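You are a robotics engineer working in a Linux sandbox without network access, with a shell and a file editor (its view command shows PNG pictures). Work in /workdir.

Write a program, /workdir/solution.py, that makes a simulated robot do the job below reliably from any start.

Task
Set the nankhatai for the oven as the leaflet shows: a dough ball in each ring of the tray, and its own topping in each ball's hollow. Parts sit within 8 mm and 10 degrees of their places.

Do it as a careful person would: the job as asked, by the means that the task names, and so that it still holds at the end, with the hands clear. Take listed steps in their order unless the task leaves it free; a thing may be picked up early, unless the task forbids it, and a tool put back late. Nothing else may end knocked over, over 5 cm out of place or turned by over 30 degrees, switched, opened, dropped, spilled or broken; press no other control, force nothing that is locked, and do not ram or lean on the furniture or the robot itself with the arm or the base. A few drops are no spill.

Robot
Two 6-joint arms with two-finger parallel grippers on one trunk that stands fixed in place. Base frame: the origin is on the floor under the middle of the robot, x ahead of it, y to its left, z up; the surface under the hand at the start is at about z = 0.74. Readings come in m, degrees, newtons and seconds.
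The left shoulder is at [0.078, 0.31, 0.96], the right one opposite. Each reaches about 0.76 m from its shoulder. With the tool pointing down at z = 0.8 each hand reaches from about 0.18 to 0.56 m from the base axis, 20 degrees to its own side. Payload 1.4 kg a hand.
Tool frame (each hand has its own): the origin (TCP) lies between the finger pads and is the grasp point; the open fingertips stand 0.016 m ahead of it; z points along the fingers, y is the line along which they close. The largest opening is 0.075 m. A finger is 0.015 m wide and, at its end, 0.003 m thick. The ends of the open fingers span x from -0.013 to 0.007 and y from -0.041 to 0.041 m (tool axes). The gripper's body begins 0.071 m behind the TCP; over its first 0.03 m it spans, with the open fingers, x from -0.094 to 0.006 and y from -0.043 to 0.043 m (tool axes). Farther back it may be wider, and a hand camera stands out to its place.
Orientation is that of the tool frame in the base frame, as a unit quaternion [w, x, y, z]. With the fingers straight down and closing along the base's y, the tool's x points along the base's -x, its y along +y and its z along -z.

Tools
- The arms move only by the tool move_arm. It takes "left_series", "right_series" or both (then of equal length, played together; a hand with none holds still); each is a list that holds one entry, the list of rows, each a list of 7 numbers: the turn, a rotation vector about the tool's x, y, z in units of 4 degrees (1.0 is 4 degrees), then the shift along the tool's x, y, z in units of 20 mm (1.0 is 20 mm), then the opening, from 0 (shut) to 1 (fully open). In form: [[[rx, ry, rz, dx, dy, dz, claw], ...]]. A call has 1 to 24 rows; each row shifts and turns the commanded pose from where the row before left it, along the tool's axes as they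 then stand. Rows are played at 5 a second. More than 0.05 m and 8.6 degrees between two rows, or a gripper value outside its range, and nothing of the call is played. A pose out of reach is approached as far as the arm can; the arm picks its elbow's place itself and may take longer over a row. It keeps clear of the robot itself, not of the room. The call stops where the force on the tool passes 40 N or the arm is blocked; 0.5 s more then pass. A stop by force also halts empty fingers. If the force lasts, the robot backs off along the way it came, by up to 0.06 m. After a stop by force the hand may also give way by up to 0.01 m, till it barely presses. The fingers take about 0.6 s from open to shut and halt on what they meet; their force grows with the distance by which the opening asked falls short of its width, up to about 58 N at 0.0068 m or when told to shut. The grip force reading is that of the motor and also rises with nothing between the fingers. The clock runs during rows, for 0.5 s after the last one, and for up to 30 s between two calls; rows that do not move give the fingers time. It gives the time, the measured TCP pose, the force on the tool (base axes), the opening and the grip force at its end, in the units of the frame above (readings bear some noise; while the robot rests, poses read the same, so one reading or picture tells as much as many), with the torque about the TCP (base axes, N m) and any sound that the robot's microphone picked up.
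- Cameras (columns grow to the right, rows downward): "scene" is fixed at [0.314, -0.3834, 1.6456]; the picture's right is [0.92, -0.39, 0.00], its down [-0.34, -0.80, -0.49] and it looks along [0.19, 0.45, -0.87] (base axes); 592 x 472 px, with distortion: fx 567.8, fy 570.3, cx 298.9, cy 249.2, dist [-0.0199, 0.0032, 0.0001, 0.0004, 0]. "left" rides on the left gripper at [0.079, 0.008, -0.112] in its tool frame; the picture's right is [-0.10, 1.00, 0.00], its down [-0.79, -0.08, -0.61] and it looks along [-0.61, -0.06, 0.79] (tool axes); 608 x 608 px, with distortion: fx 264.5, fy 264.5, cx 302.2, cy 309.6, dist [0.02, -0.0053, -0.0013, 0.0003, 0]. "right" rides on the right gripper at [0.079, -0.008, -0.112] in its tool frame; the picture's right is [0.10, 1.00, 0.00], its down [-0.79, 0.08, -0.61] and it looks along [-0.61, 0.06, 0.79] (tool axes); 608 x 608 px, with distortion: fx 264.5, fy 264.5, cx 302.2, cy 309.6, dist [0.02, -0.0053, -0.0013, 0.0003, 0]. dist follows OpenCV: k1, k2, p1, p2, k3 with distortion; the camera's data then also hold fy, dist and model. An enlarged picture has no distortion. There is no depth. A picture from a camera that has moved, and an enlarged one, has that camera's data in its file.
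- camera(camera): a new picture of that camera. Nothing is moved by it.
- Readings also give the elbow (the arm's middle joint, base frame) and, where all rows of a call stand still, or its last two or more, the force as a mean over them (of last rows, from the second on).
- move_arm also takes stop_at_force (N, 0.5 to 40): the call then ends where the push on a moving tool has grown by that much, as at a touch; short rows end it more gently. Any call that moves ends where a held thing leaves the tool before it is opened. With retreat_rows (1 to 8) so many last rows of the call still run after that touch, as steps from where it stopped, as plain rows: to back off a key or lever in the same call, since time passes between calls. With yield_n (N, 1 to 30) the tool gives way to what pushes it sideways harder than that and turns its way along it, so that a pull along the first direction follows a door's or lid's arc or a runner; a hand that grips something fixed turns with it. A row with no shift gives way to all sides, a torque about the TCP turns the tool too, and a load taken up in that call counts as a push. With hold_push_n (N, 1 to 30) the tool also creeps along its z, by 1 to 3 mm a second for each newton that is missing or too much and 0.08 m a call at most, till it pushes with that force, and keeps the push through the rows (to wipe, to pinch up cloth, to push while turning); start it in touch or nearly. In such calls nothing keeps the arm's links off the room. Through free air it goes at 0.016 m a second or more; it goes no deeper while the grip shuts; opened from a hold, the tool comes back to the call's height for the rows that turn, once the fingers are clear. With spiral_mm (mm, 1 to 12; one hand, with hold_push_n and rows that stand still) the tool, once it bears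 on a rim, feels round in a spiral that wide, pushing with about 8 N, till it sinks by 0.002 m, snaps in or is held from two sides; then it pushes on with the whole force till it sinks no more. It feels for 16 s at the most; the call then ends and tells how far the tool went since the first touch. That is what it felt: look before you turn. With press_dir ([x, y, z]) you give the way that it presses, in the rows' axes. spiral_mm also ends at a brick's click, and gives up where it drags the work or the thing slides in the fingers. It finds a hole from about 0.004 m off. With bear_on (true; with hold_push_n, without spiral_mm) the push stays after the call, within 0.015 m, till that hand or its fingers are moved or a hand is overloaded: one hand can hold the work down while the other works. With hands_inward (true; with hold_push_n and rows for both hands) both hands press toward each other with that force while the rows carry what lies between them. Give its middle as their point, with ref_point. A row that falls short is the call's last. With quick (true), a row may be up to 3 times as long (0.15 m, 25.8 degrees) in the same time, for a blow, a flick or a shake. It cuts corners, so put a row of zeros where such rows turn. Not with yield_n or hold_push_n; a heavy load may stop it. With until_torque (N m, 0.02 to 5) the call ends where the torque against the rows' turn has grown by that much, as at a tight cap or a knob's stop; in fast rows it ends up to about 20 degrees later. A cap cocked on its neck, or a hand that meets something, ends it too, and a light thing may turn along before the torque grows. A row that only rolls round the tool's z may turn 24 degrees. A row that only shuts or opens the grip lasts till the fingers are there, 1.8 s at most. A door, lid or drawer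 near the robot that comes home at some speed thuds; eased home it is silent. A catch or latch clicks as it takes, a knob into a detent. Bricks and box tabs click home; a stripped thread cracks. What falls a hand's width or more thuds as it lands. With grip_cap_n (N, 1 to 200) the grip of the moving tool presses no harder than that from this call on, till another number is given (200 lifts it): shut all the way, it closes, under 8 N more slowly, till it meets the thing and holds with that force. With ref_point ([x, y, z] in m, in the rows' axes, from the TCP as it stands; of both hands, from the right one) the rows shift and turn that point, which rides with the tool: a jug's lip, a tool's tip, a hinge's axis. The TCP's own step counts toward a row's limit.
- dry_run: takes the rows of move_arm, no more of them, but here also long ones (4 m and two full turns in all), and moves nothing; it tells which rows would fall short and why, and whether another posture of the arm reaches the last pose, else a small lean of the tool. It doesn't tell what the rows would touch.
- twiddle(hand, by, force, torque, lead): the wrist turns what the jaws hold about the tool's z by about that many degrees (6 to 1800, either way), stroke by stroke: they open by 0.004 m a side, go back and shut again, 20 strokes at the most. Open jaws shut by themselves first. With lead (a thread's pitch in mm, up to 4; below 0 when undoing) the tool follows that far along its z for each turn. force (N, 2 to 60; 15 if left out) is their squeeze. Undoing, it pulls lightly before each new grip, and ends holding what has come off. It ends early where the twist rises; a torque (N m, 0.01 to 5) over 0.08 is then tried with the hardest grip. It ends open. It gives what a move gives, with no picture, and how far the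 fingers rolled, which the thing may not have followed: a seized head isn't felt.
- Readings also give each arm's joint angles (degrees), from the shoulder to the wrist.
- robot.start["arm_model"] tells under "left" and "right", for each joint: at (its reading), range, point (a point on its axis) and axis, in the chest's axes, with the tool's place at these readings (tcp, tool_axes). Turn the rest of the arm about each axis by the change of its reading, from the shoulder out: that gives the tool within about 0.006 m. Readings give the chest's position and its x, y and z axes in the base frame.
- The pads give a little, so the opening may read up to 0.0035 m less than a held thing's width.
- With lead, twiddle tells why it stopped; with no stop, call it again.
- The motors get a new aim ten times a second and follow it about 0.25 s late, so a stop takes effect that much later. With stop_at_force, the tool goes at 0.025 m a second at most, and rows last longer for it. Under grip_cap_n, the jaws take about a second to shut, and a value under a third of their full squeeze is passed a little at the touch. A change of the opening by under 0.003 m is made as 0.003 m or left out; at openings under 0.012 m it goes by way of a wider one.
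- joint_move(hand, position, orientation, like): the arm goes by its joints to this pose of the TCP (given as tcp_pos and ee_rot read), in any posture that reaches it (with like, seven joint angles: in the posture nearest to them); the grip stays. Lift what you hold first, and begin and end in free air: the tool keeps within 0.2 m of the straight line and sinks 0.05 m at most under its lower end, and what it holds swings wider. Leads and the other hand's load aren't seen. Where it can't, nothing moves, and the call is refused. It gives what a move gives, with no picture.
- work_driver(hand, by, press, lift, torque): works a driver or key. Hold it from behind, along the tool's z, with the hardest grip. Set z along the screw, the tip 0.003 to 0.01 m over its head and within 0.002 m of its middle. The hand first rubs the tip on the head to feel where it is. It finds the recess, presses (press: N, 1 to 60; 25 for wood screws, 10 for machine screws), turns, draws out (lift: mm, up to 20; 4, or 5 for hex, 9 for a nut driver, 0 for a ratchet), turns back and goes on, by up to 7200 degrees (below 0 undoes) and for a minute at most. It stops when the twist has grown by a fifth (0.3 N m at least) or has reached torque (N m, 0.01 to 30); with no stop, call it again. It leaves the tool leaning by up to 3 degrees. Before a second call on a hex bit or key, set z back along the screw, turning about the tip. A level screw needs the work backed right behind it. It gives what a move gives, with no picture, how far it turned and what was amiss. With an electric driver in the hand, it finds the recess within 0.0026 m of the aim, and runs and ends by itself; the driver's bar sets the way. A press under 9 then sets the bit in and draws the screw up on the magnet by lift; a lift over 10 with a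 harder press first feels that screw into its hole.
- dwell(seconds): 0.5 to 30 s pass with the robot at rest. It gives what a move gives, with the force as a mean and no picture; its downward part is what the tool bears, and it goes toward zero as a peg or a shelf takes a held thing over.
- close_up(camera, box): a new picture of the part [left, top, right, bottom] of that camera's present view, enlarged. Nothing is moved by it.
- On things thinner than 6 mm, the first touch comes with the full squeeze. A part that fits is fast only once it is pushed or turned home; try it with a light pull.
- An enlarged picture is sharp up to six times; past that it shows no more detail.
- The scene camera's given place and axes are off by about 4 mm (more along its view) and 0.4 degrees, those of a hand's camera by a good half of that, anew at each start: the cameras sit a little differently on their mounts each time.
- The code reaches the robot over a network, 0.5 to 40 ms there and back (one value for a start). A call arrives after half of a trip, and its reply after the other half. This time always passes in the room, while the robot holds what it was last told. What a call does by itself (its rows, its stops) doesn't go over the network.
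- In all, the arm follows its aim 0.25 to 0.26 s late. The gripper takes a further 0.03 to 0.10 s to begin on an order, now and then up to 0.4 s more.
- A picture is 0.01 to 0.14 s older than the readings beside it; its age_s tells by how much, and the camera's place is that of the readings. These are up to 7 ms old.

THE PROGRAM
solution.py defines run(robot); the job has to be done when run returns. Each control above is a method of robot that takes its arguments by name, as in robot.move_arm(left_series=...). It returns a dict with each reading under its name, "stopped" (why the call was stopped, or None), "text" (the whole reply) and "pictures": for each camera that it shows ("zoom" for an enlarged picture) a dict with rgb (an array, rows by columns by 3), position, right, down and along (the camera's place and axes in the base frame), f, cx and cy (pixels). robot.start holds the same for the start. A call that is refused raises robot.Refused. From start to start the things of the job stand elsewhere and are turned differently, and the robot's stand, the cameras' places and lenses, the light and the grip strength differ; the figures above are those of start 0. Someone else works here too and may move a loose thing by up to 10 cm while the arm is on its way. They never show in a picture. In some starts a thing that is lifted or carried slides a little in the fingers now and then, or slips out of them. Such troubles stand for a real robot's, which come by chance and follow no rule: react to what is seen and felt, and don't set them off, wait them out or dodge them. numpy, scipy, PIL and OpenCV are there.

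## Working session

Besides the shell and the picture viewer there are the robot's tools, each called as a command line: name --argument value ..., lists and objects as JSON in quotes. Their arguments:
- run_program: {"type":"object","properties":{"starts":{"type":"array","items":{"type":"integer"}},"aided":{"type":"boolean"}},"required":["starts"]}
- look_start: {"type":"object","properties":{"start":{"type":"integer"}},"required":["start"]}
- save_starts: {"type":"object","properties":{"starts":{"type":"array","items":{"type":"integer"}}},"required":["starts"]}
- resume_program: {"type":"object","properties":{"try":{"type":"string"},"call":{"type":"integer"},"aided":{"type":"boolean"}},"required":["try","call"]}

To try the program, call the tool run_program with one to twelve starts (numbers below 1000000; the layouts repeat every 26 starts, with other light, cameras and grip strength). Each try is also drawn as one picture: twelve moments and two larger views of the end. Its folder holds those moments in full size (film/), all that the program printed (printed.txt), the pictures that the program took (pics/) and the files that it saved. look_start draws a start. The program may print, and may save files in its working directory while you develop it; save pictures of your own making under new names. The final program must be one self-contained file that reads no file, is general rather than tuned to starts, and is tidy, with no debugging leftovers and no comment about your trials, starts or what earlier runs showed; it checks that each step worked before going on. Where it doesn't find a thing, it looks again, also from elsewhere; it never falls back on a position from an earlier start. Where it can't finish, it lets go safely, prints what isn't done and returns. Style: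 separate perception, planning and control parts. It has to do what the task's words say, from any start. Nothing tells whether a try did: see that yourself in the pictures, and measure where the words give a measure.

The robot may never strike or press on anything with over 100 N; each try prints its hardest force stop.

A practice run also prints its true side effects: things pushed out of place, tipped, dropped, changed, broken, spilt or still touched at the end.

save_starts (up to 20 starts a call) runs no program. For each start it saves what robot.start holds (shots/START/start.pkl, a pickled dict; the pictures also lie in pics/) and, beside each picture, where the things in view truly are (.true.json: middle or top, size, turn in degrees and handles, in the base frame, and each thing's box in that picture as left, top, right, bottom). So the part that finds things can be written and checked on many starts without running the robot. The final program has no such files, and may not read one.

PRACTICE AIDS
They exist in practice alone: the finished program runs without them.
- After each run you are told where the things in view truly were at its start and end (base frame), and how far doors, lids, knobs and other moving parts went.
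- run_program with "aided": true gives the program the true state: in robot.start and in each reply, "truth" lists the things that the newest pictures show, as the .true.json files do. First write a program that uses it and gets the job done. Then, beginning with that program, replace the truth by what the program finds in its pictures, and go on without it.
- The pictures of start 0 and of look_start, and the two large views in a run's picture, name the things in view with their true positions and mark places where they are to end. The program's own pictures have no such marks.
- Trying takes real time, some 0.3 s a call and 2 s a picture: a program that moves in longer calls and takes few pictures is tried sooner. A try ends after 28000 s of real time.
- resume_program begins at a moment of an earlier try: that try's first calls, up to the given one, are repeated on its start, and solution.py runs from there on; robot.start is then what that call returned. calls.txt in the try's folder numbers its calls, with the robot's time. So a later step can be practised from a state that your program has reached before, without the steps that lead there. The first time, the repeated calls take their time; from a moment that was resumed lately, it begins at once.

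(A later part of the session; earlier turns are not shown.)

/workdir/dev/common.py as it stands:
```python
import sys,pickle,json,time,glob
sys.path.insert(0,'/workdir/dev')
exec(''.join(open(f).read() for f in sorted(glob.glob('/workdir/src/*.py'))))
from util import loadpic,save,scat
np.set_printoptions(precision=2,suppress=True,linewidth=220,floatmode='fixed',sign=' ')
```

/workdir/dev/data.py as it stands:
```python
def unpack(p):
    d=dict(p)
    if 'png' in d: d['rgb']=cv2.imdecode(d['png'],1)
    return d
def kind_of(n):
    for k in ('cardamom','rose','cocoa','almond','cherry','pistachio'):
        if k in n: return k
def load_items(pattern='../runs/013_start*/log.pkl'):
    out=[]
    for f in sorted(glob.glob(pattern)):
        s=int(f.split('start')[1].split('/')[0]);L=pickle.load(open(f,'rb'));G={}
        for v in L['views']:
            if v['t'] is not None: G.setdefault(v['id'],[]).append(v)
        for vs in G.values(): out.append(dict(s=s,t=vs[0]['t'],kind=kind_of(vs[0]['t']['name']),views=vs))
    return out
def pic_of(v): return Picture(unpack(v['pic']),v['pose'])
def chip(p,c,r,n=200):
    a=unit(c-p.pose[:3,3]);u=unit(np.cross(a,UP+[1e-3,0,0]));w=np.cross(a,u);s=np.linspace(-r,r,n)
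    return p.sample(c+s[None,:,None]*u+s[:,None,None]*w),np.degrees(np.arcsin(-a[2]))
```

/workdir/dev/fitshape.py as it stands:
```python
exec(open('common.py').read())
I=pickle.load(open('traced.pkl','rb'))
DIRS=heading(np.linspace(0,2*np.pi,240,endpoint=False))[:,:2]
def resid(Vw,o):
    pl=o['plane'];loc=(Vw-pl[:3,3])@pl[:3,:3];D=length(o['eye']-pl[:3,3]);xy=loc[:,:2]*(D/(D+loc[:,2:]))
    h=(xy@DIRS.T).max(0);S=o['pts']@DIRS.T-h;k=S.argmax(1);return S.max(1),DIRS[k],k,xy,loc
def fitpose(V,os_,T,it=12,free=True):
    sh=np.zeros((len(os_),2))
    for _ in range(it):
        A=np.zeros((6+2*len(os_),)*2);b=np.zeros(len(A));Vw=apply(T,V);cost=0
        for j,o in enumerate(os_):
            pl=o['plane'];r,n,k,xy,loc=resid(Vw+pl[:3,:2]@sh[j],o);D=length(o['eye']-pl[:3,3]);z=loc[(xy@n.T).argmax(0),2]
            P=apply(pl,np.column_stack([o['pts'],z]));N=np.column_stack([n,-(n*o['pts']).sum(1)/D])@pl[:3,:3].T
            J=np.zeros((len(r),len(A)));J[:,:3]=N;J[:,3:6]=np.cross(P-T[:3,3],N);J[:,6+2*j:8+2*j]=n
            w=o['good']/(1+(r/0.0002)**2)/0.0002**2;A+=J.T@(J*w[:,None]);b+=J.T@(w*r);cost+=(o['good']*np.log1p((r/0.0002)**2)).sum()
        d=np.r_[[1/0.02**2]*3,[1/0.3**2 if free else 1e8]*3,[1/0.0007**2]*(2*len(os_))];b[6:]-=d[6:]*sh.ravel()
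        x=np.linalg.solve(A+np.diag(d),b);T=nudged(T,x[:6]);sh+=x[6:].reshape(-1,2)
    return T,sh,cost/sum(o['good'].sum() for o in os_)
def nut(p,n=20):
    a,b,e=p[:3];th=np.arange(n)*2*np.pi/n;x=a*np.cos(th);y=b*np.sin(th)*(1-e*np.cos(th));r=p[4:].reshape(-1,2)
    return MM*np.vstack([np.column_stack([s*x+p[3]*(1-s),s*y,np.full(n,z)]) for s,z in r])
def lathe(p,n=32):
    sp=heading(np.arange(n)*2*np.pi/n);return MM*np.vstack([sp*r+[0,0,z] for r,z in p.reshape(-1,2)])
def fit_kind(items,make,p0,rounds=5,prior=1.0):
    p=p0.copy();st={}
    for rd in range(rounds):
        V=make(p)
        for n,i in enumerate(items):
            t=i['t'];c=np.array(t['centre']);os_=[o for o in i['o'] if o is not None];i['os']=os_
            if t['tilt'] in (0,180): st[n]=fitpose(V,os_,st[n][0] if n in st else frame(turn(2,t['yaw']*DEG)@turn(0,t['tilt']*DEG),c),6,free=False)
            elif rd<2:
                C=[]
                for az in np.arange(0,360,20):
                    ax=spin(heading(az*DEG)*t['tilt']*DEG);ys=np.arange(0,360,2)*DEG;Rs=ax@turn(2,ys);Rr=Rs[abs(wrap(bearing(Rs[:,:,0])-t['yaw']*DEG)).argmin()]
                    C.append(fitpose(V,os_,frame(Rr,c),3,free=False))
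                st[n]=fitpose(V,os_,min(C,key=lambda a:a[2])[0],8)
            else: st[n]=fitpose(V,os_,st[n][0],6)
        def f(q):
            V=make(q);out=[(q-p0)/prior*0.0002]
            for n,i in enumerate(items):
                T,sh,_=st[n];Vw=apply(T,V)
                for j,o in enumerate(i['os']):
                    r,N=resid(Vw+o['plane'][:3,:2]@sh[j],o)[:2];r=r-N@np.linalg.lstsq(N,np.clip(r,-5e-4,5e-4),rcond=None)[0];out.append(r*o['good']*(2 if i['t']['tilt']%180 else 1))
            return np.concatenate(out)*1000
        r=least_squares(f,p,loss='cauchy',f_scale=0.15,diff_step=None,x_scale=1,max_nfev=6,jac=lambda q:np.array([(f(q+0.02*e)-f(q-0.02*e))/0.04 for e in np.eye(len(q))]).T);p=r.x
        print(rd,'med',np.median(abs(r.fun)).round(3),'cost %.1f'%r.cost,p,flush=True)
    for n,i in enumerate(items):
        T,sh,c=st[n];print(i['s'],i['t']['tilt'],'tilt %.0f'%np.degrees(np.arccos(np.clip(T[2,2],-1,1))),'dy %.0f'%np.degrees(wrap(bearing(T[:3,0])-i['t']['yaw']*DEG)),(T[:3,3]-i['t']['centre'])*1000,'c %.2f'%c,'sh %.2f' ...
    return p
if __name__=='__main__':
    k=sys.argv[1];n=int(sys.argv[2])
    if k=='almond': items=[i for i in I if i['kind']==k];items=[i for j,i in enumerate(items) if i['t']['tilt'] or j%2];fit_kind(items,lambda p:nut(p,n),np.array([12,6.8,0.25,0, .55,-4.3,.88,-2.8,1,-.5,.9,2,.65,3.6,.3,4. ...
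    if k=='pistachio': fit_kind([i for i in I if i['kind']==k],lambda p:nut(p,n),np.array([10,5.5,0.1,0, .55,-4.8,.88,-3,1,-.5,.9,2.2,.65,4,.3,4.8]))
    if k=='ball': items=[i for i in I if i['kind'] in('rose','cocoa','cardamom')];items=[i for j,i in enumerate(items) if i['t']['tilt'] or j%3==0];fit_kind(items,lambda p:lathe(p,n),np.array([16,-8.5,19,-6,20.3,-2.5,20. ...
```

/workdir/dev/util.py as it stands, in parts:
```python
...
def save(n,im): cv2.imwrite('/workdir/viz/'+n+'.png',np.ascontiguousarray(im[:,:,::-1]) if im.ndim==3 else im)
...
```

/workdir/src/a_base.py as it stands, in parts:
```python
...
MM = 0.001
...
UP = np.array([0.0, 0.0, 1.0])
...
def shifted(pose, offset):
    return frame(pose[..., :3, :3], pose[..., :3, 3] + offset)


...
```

```bash
cd /workdir/dev && python - <<'E'
s=open('fitshape.py').read()
s=s.replace("def fitpose(V,os_,T,it=12,free=True):\n    sh=np.zeros((len(os_),2))","def fitpose(V,os_,T,it=12,free=True,c0=None):\n    sh=np.zeros((len(os_),2));bias=np.zeros(len(os_))")
s=s.replace("A=np.zeros((6+2*len(os_),)*2)","A=np.zeros((6+3*len(os_),)*2)")
s=s.replace("J[:,6+2*j:8+2*j]=n\n","J[:,6+2*j:8+2*j]=n;J[:,6+2*len(os_)+j]=1;r=r-bias[j]\n")
s=s.replace("[1/0.0007**2]*(2*len(os_))];b[6:]-=d[6:]*sh.ravel()","[1/0.0007**2]*(2*len(os_)),[1/0.0002**2]*len(os_)];b[6:]-=d[6:]*np.r_[sh.ravel(),bias]")
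s=s.replace("sh+=x[6:].reshape(-1,2)","sh+=x[6:-len(os_)].reshape(-1,2);bias+=x[-len(os_):];fitpose.bias=bias")
s=s.replace("def f(q):\n            V=make(q)","def f(q):\n            V=make(q)")
s=s.replace("def fit_kind(items,make,p0,rounds=5,prior=1.0):","def fit_kind(items,make,p0,rounds=8,prior=1.0):")
s=s.replace("T,sh,c=st[n];print(","T,sh,c=fitpose(make(p),i['os'],st[n][0]);print(fitpose.bias*1000,")
s=s.replace("r=r-N@np.linalg.lstsq(N,","N=np.column_stack([N,np.ones(len(N))]);r=r-N@np.linalg.lstsq(N,")
s=s[:s.index("if __name__")]+'''
if __name__=='__main__':
    k=sys.argv[1];n=int(sys.argv[2])
    def nn(size):
        def make(p):
            V=nut(np.r_[1,1,p[0],0,np.column_stack([np.insert(p[1:6],2,1),np.r_[0,p[6:10],1]/1]).ravel()],n);lo,hi=V.min(0),V.max(0)
            return (V-(lo+hi)/2)/(hi-lo)*np.array([size[0],p[10]*10,p[11]*10])*MM
        return make
    p0=[.55,.86,.93,.65,.25,.15,.4,.7,.92]
    if k=='almond': fit_kind([i for i in I if i['kind']==k],nn([24]),np.r_[0.28,p0,1.4,.9])
    if k=='pistachio': fit_kind([i for i in I if i['kind']==k],nn([20]),np.r_[0.1,p0,1.1,1.0])
    if k=='ball': items=[i for i in I if i['kind'] in('rose','cocoa','cardamom')];fit_kind(items,lambda p:lathe(np.r_[p[0],-8.5,p[1:5],20.25,p[5:9],8.5],n),np.array([16,19,-6,20.,-2.5,1,18.5,5.5,15.5]))
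'''
s=s.replace("f(q+0.02*e)-f(q-0.02*e))/0.04","f(q+0.005*e)-f(q-0.005*e))/0.01")
s=s.replace("print(rd,'med'","print(rd,'med'").replace("r.cost,p,flush","r.cost,np.round(p,3).tolist(),flush")
open('fitshape.py','w').write(s)
E
export OMP_NUM_THREADS=1 OPENBLAS_NUM_THREADS=1; for n in 20 24; do python fitshape.py almond $n > /tmp/a.txt 2>&1 & python fitshape.py pistachio $n > /tmp/p.txt 2>&1; wait; if [ $n = 20 ]; then tail -n +8 /tmp/a.txt /tmp/p.txt; else sed -n 8p /tmp/a.txt;  sed -n 8p /tmp/p.txt; fi; done; python fitshape.py ball 48 | tail -n +8
```

```text
==> /tmp/a.txt <==
7 med 0.03 cost 11.1 [0.271, 0.534, 0.869, 0.932, 0.652, 0.243, 0.156, 0.406, 0.697, 0.918, 1.442, 0.931]
[-0.27 -0.28 -0.31 -0.28] 11 0 tilt 1 dy -0 [-0.85  0.67 -1.95] c 0.05 sh 0.62
[-0.30 -0.29 -0.31 -0.31] 11 0 tilt 1 dy 0 [-1.95 -0.23 -1.85] c 0.06 sh 0.71
[-0.28 -0.29 -0.27 -0.28] 11 0 tilt 0 dy -0 [-2.02  0.01 -1.98] c 0.03 sh 0.56
[-0.27 -0.33 -0.27 -0.30] 17 0 tilt 1 dy -1 [ 0.48 -0.61 -2.24] c 0.05 sh 0.56
[-0.24 -0.21 -0.27 -0.24] 17 0 tilt 1 dy -1 [ 0.61 -0.23 -2.36] c 0.03 sh 0.69
[-0.21 -0.26 -0.23 -0.20] 17 0 tilt 0 dy 0 [ 0.30  0.53 -3.27] c 0.06 sh 0.71
[-0.16 -0.17 -0.20 -0.19] 19 180 tilt 180 dy -0 [ 0.16  0.03 -2.21] c 0.03 sh 0.60
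[-0.18 -0.23 -0.17 -0.19] 19 56 tilt 55 dy 0 [ 1.01  0.12 -1.64] c 0.07 sh 0.82
[-0.30 -0.28 -0.29 -0.26] 19 0 tilt 1 dy -0 [ 0.21  0.23 -2.28] c 0.04 sh 0.65
[-0.15 -0.19 -0.18 -0.14] 2 45 tilt 45 dy -0 [-1.06 -0.21 -3.22] c 0.09 sh 0.51
[-0.22 -0.26 -0.26 -0.25] 2 0 tilt 1 dy -0 [-2.93  0.35 -1.57] c 0.06 sh 0.75
[-0.30 -0.30 -0.26 -0.27] 2 0 tilt 0 dy -0 [-1.55 -0.38 -1.67] c 0.06 sh 0.48
[-0.31 -0.28 -0.30 -0.29] 21 0 tilt 1 dy -0 [-2.33  0.26 -2.13] c 0.06 sh 0.46
[-0.18 -0.28 -0.28 -0.22] 21 0 tilt 2 dy 0 [-0.19 -1.36 -3.58] c 0.07 sh 0.92
[-0.29 -0.36 -0.32 -0.32] 21 0 tilt 1 dy -1 [-2.22 -0.73 -2.04] c 0.05 sh 0.39
[-0.29 -0.30 -0.29 -0.30] 23 0 tilt 0 dy -0 [-1.08 -0.24 -1.93] c 0.04 sh 0.55
[-0.15 -0.25 -0.20 -0.15] 23 180 tilt 177 dy -1 [-0.09 -0.14 -2.54] c 0.04 sh 0.51
[-0.09 -0.08 -0.13 -0.11] 24 72 tilt 71 dy -1 [ 0.80  1.06 -4.54] c 0.05 sh 0.98
[-0.30 -0.25 -0.28 -0.29] 24 0 tilt 1 dy -0 [ 1.42  1.07 -2.32] c 0.04 sh 0.58
[-0.31 -0.34 -0.29 -0.29] 24 0 tilt 1 dy -0 [ 1.34  0.91 -1.96] c 0.03 sh 0.34
[-0.28 -0.28 -0.32 -0.31] 7 0 tilt 0 dy 1 [ 1.92 -0.24 -2.10] c 0.03 sh 1.28
[-0.22 -0.17 -0.19 -0.22] 7 0 tilt 0 dy 0 [ 3.18 -0.16 -2.50] c 0.03 sh 1.47
[-0.30 -0.28 -0.24 -0.30] 7 0 tilt 0 dy 0 [ 1.01 -0.50 -1.66] c 0.03 sh 1.29

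==> /tmp/p.txt <==
7 med 0.038 cost 6.8 [0.105, 0.544, 0.865, 0.932, 0.664, 0.495, 0.157, 0.44, 0.733, 0.957, 1.125, 0.934]
[ 0.09  0.09  0.09  0.10] 11 0 tilt 1 dy 0 [-2.39 -0.61 -1.81] c 0.04 sh 0.53
[ 0.10  0.09  0.12  0.08] 17 0 tilt 1 dy 0 [ 0.20  0.43 -1.98] c 0.03 sh 0.48
[ 0.04  0.07  0.12  0.15] 19 98 tilt 80 dy 0 [ 0.74 -1.07 -0.20] c 0.25 sh 0.59
[ 0.09  0.07  0.13  0.07] 2 0 tilt 1 dy -1 [-1.93  0.35 -2.60] c 0.04 sh 0.31
[ 0.08  0.05  0.10  0.07] 21 0 tilt 1 dy -1 [-1.89  0.04 -2.55] c 0.03 sh 0.30
[ 0.15  0.11  0.14  0.13] 23 52 tilt 52 dy 1 [-1.19 -0.16 -1.41] c 0.04 sh 0.40
[ 0.04  0.07  0.05  0.07] 24 0 tilt 1 dy 1 [ 0.89  0.71 -2.08] c 0.04 sh 0.76
[ 0.10  0.10  0.08  0.08] 7 76 tilt 76 dy 0 [ 0.17 -1.23 -1.59] c 0.03 sh 0.92
7 med 0.037 cost 13.4 [0.268, 0.538, 0.871, 0.932, 0.652, 0.237, 0.155, 0.402, 0.695, 0.917, 1.447, 0.932]
7 med 0.041 cost 7.2 [0.102, 0.545, 0.865, 0.932, 0.664, 0.492, 0.157, 0.438, 0.733, 0.956, 1.126, 0.937]
7 med 0.04 cost 20.1 [16.95, 19.689, -6.706, 20.712, -2.647, 2.361, 18.475, 6.374, 15.861]
[-0.03 -0.04 -0.00] 11 0 tilt 0 dy 0 [ 2.05 -0.69 -1.52] c 0.12 sh 0.27
[ 0.04  0.06 -0.02] 11 0 tilt 0 dy 1 [ 2.12  0.64 -1.06] c 0.03 sh 0.50
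[-0.10 -0.05 -0.02] 11 0 tilt 0 dy 0 [ 3.69 -1.12 -1.19] c 0.35 sh 0.40
[-0.06 -0.03  0.03] 17 0 tilt 0 dy 2 [ 0.32  0.18 -1.83] c 0.08 sh 0.59
[ 0.05  0.02  0.09] 17 0 tilt 0 dy -2 [-0.30  0.01 -1.27] c 0.03 sh 0.52
[-0.05  0.00 -0.04] 17 0 tilt 0 dy -2 [ 0.73  0.26 -1.79] c 0.15 sh 0.44
[-0.02 -0.04 -0.02] 19 0 tilt 0 dy -1 [-0.36  0.56 -2.04] c 0.06 sh 0.22
[ 0.04  0.04  0.07] 19 0 tilt 1 dy 1 [-0.39  0.27 -1.51] c 0.06 sh 0.29
[-0.05 -0.04 -0.08] 19 0 tilt 0 dy 0 [-0.63  0.81 -2.13] c 0.11 sh 0.55
[-0.08 -0.10 -0.05] 19 27 tilt 27 dy 0 [-0.63  0.61 -1.86] c 0.07 sh 0.55
[-0.01 -0.02  0.03] 2 0 tilt 0 dy -0 [ 2.13  0.32 -2.04] c 0.07 sh 0.23
[ 0.04 -0.02  0.01] 2 0 tilt 1 dy 0 [ 0.52  0.79 -1.34] c 0.06 sh 0.30
[-0.06  0.01 -0.01] 2 0 tilt 0 dy 0 [ 1.83 -0.36 -2.37] c 0.06 sh 0.24
[-0.06  0.03  0.02] 21 0 tilt 0 dy 1 [ 1.74  0.63 -1.95] c 0.04 sh 0.11
[-0.05 -0.02  0.01] 21 18 tilt 19 dy 0 [ 0.96  1.15 -1.34] c 0.14 sh 0.21
[-0.11 -0.06 -0.04] 21 0 tilt 0 dy 1 [ 2.38  0.25 -2.11] c 0.14 sh 0.39
[-0.05 -0.03 -0.00] 21 26 tilt 27 dy -1 [ 1.69  1.53 -2.47] c 0.11 sh 0.24
[-0.04 -0.06 -0.06] 23 0 tilt 0 dy 1 [ 1.71 -0.05 -1.49] c 0.16 sh 0.40
[ 0.00  0.08  0.02] 23 23 tilt 23 dy -3 [ 1.23  0.37 -1.75] c 0.08 sh 0.47
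[ 0.06 -0.01 -0.02] 23 0 tilt 0 dy -0 [ 1.25  1.02 -1.41] c 0.07 sh 0.39
[ 0.00  0.01  0.00] 23 0 tilt 0 dy -1 [ 1.53 -0.21 -1.99] c 0.07 sh 0.45
[-0.03  0.03 -0.03] 23 25 tilt 25 dy 3 [ 0.76 -0.16 -2.36] c 0.07 sh 0.22
[-0.01 -0.02  0.02] 24 0 tilt 0 dy 1 [-0.24  0.59 -1.23] c 0.11 sh 0.42
[ 0.00 -0.02  0.02] 24 24 tilt 24 dy -2 [-0.34  0.86 -1.57] c 0.04 sh 0.15
[-0.01  0.02 -0.01] 24 23 tilt 23 dy -1 [-0.69  0.15 -1.07] c 0.05 sh 0.33
[ 0.03  0.02  0.05] 24 0 tilt 0 dy -2 [ 0.22  0.11 -0.85] c 0.03 sh 0.26
[-0.10 -0.02 -0.14] 24 0 tilt 0 dy -0 [ 0.56  1.05 -1.03] c 0.20 sh 0.46
[-0.05  0.02  0.04] 7 0 tilt 0 dy 1 [-0.76 -0.66 -1.56] c 0.11 sh 0.50
[ 0.02  0.02  0.05] 7 27 tilt 27 dy -0 [-0.93 -0.19 -1.20] c 0.07 sh 0.42
[-0.03 -0.10 -0.09] 7 0 tilt 0 dy -0 [-1.81  0.09 -1.45] c 0.22 sh 0.41
```

```bash
cd /workdir/dev && python - <<'E'
s=open('fitshape.py').read()
s=s.replace("[1/0.0002**2]*len(os_)]","[1/0.00004**2]*len(os_)]")
s=s.replace("N=np.column_stack([N,np.ones(len(N))]);r=r-N@np.linalg.lstsq(N,","r=r-N@np.linalg.lstsq(N,")
s=s.replace("I=pickle.load(open('traced.pkl','rb'))","I=pickle.load(open('traced.pkl','rb'))\nfor i in I:\n    for o in i['o']:\n        if o: o['eye']=o['eye']+0.002*UP;o['plane']=shifted(o['plane'],0.002*UP)")
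s=s[:s.index("if __name__")]+'''
if __name__=='__main__':
    k=sys.argv[1];n=int(sys.argv[2])
    def make(p):
        V=nut(np.r_[1,1,p[0],0,np.column_stack([[.54,.868,1,.932,.652,.24],[0,.155,.405,.70,.918,1]]).ravel()],n);lo,hi=V.min(0),V.max(0)
        return (V-(lo+hi)/2)/(hi-lo)*p[1:]*MM
    if k=='almond': fit_kind([i for i in I if i['kind']==k],make,np.r_[0.28,24,14,9],rounds=12)
    if k=='pistachio': fit_kind([i for i in I if i['kind']==k],make,np.r_[0.1,20,11,10],rounds=12)
    if k=='ball': items=[i for i in I if i['kind'] in('rose','cocoa','cardamom')][::2];fit_kind(items,lambda p:lathe(np.r_[p[0],-8.5,p[1:]],n),np.array([16,19,-7,20.3,-4,20.6,-1,20.,3,18.3,6.5,15.8,8.5]),rounds=12)
'''
open('fitshape.py','w').write(s)
E
export OMP_NUM_THREADS=1 OPENBLAS_NUM_THREADS=1; n=20; python fitshape.py almond $n > /tmp/a.txt 2>&1 & python fitshape.py pistachio $n > /tmp/p.txt 2>&1; wait; sed -n '11,16p' /tmp/a.txt; sed -n '11,20p' /tmp/p.txt; python fitshape.py ball 48 | sed -n '11,17p'
cat > v5.py <<'E'
exec(open('common.py').read());exec(open('data.py').read())
I=load_items()+load_items('../runs/009_start*/log.pkl');ims=[]
for i in I:
    if i['kind']=='cherry' and i['t']['tilt']==90:
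        for v in i['views']:
            if (i['s'],len(ims)) in ((2,1),): 
                pass
            p=pic_of(v);c=np.array(i['t']['centre'])-0.002*UP
            im,el=chip(p,c,0.0125,500);im=np.clip(im*1.4,0,255).astype(np.uint8)
            for g in range(10,500,20):
                for h in range(10,500,20): im[g,h]=255
            ims.append(im)
save('a',np.vstack([np.hstack([ims[0],ims[2],ims[3]]),np.hstack(ims[4:7])]))
E
python v5.py
```

```text
10 med 0.037 cost 13.9 [0.281, 23.316, 13.82, 8.872]
11 med 0.038 cost 13.9 [0.281, 23.313, 13.819, 8.87]
[ 0.01 -0.00 -0.03 -0.01] 11 0 tilt 0 dy -0 [-1.00  0.74  0.38] c 0.05 sh 0.45
[-0.00 -0.00 -0.02 -0.02] 11 0 tilt 0 dy 0 [-2.04 -0.22  0.31] c 0.06 sh 0.61
[-0.00 -0.02  0.01 -0.00] 11 0 tilt 0 dy -0 [-2.08 -0.14  0.43] c 0.03 sh 0.41
[ 0.01 -0.04  0.00 -0.01] 17 0 tilt 1 dy -0 [ 0.32 -0.61 -0.02] c 0.05 sh 0.47
10 med 0.042 cost 8.3 [0.105, 20.228, 11.458, 9.989]
11 med 0.042 cost 8.3 [0.105, 20.228, 11.458, 9.99]
[-0.00 -0.00 -0.00  0.01] 11 0 tilt 1 dy 0 [-2.29 -0.58  0.25] c 0.05 sh 0.60
[-0.00  0.00  0.02 -0.01] 17 0 tilt 1 dy 0 [ 0.35  0.42  0.06] c 0.03 sh 0.55
[-0.02 -0.01  0.02 -0.01] 19 98 tilt 80 dy -0 [ 0.77 -1.27  1.28] c 0.34 sh 0.72
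[-0.02 -0.02  0.03 -0.02] 2 0 tilt 1 dy -1 [-1.90  0.29 -0.55] c 0.04 sh 0.33
[-0.01 -0.02  0.01 -0.01] 21 0 tilt 1 dy -1 [-1.78  0.29 -0.68] c 0.04 sh 0.41
[ 0.02  0.00  0.02  0.00] 23 52 tilt 53 dy 0 [-1.47 -0.21  1.00] c 0.03 sh 0.46
[-0.03 -0.00 -0.02  0.00] 24 0 tilt 1 dy 1 [ 1.29  0.88 -0.48] c 0.04 sh 0.78
[ 0.01  0.00 -0.01 -0.00] 7 76 tilt 76 dy 0 [ 0.48 -1.34  0.11] c 0.02 sh 1.06
10 med 0.046 cost 12.4 [16.0, 19.7, -8.326, 20.689, -4.591, 20.736, -3.934, 20.287, 0.739, 18.529, 4.774, 16.004, 6.865]
11 med 0.046 cost 12.4 [16.0, 19.699, -8.401, 20.691, -4.658, 20.737, -3.991, 20.289, 0.677, 18.53, 4.712, 15.962, 6.837]
[-0.01 -0.01  0.01] 11 0 tilt 0 dy 1 [ 2.12 -0.49  1.74] c 0.12 sh 0.34
[-0.03  0.01  0.01] 11 0 tilt 0 dy 1 [ 4.19 -1.05  1.74] c 0.35 sh 0.57
[-0.00 -0.01  0.02] 17 0 tilt 0 dy -2 [-0.48  0.05  2.47] c 0.03 sh 0.47
[ 0.00 -0.01 -0.00] 19 0 tilt 0 dy -1 [-0.20  0.33  1.27] c 0.06 sh 0.45
[-0.01  0.00 -0.02] 19 0 tilt 0 dy 1 [-0.23  0.74  0.79] c 0.10 sh 0.83
```

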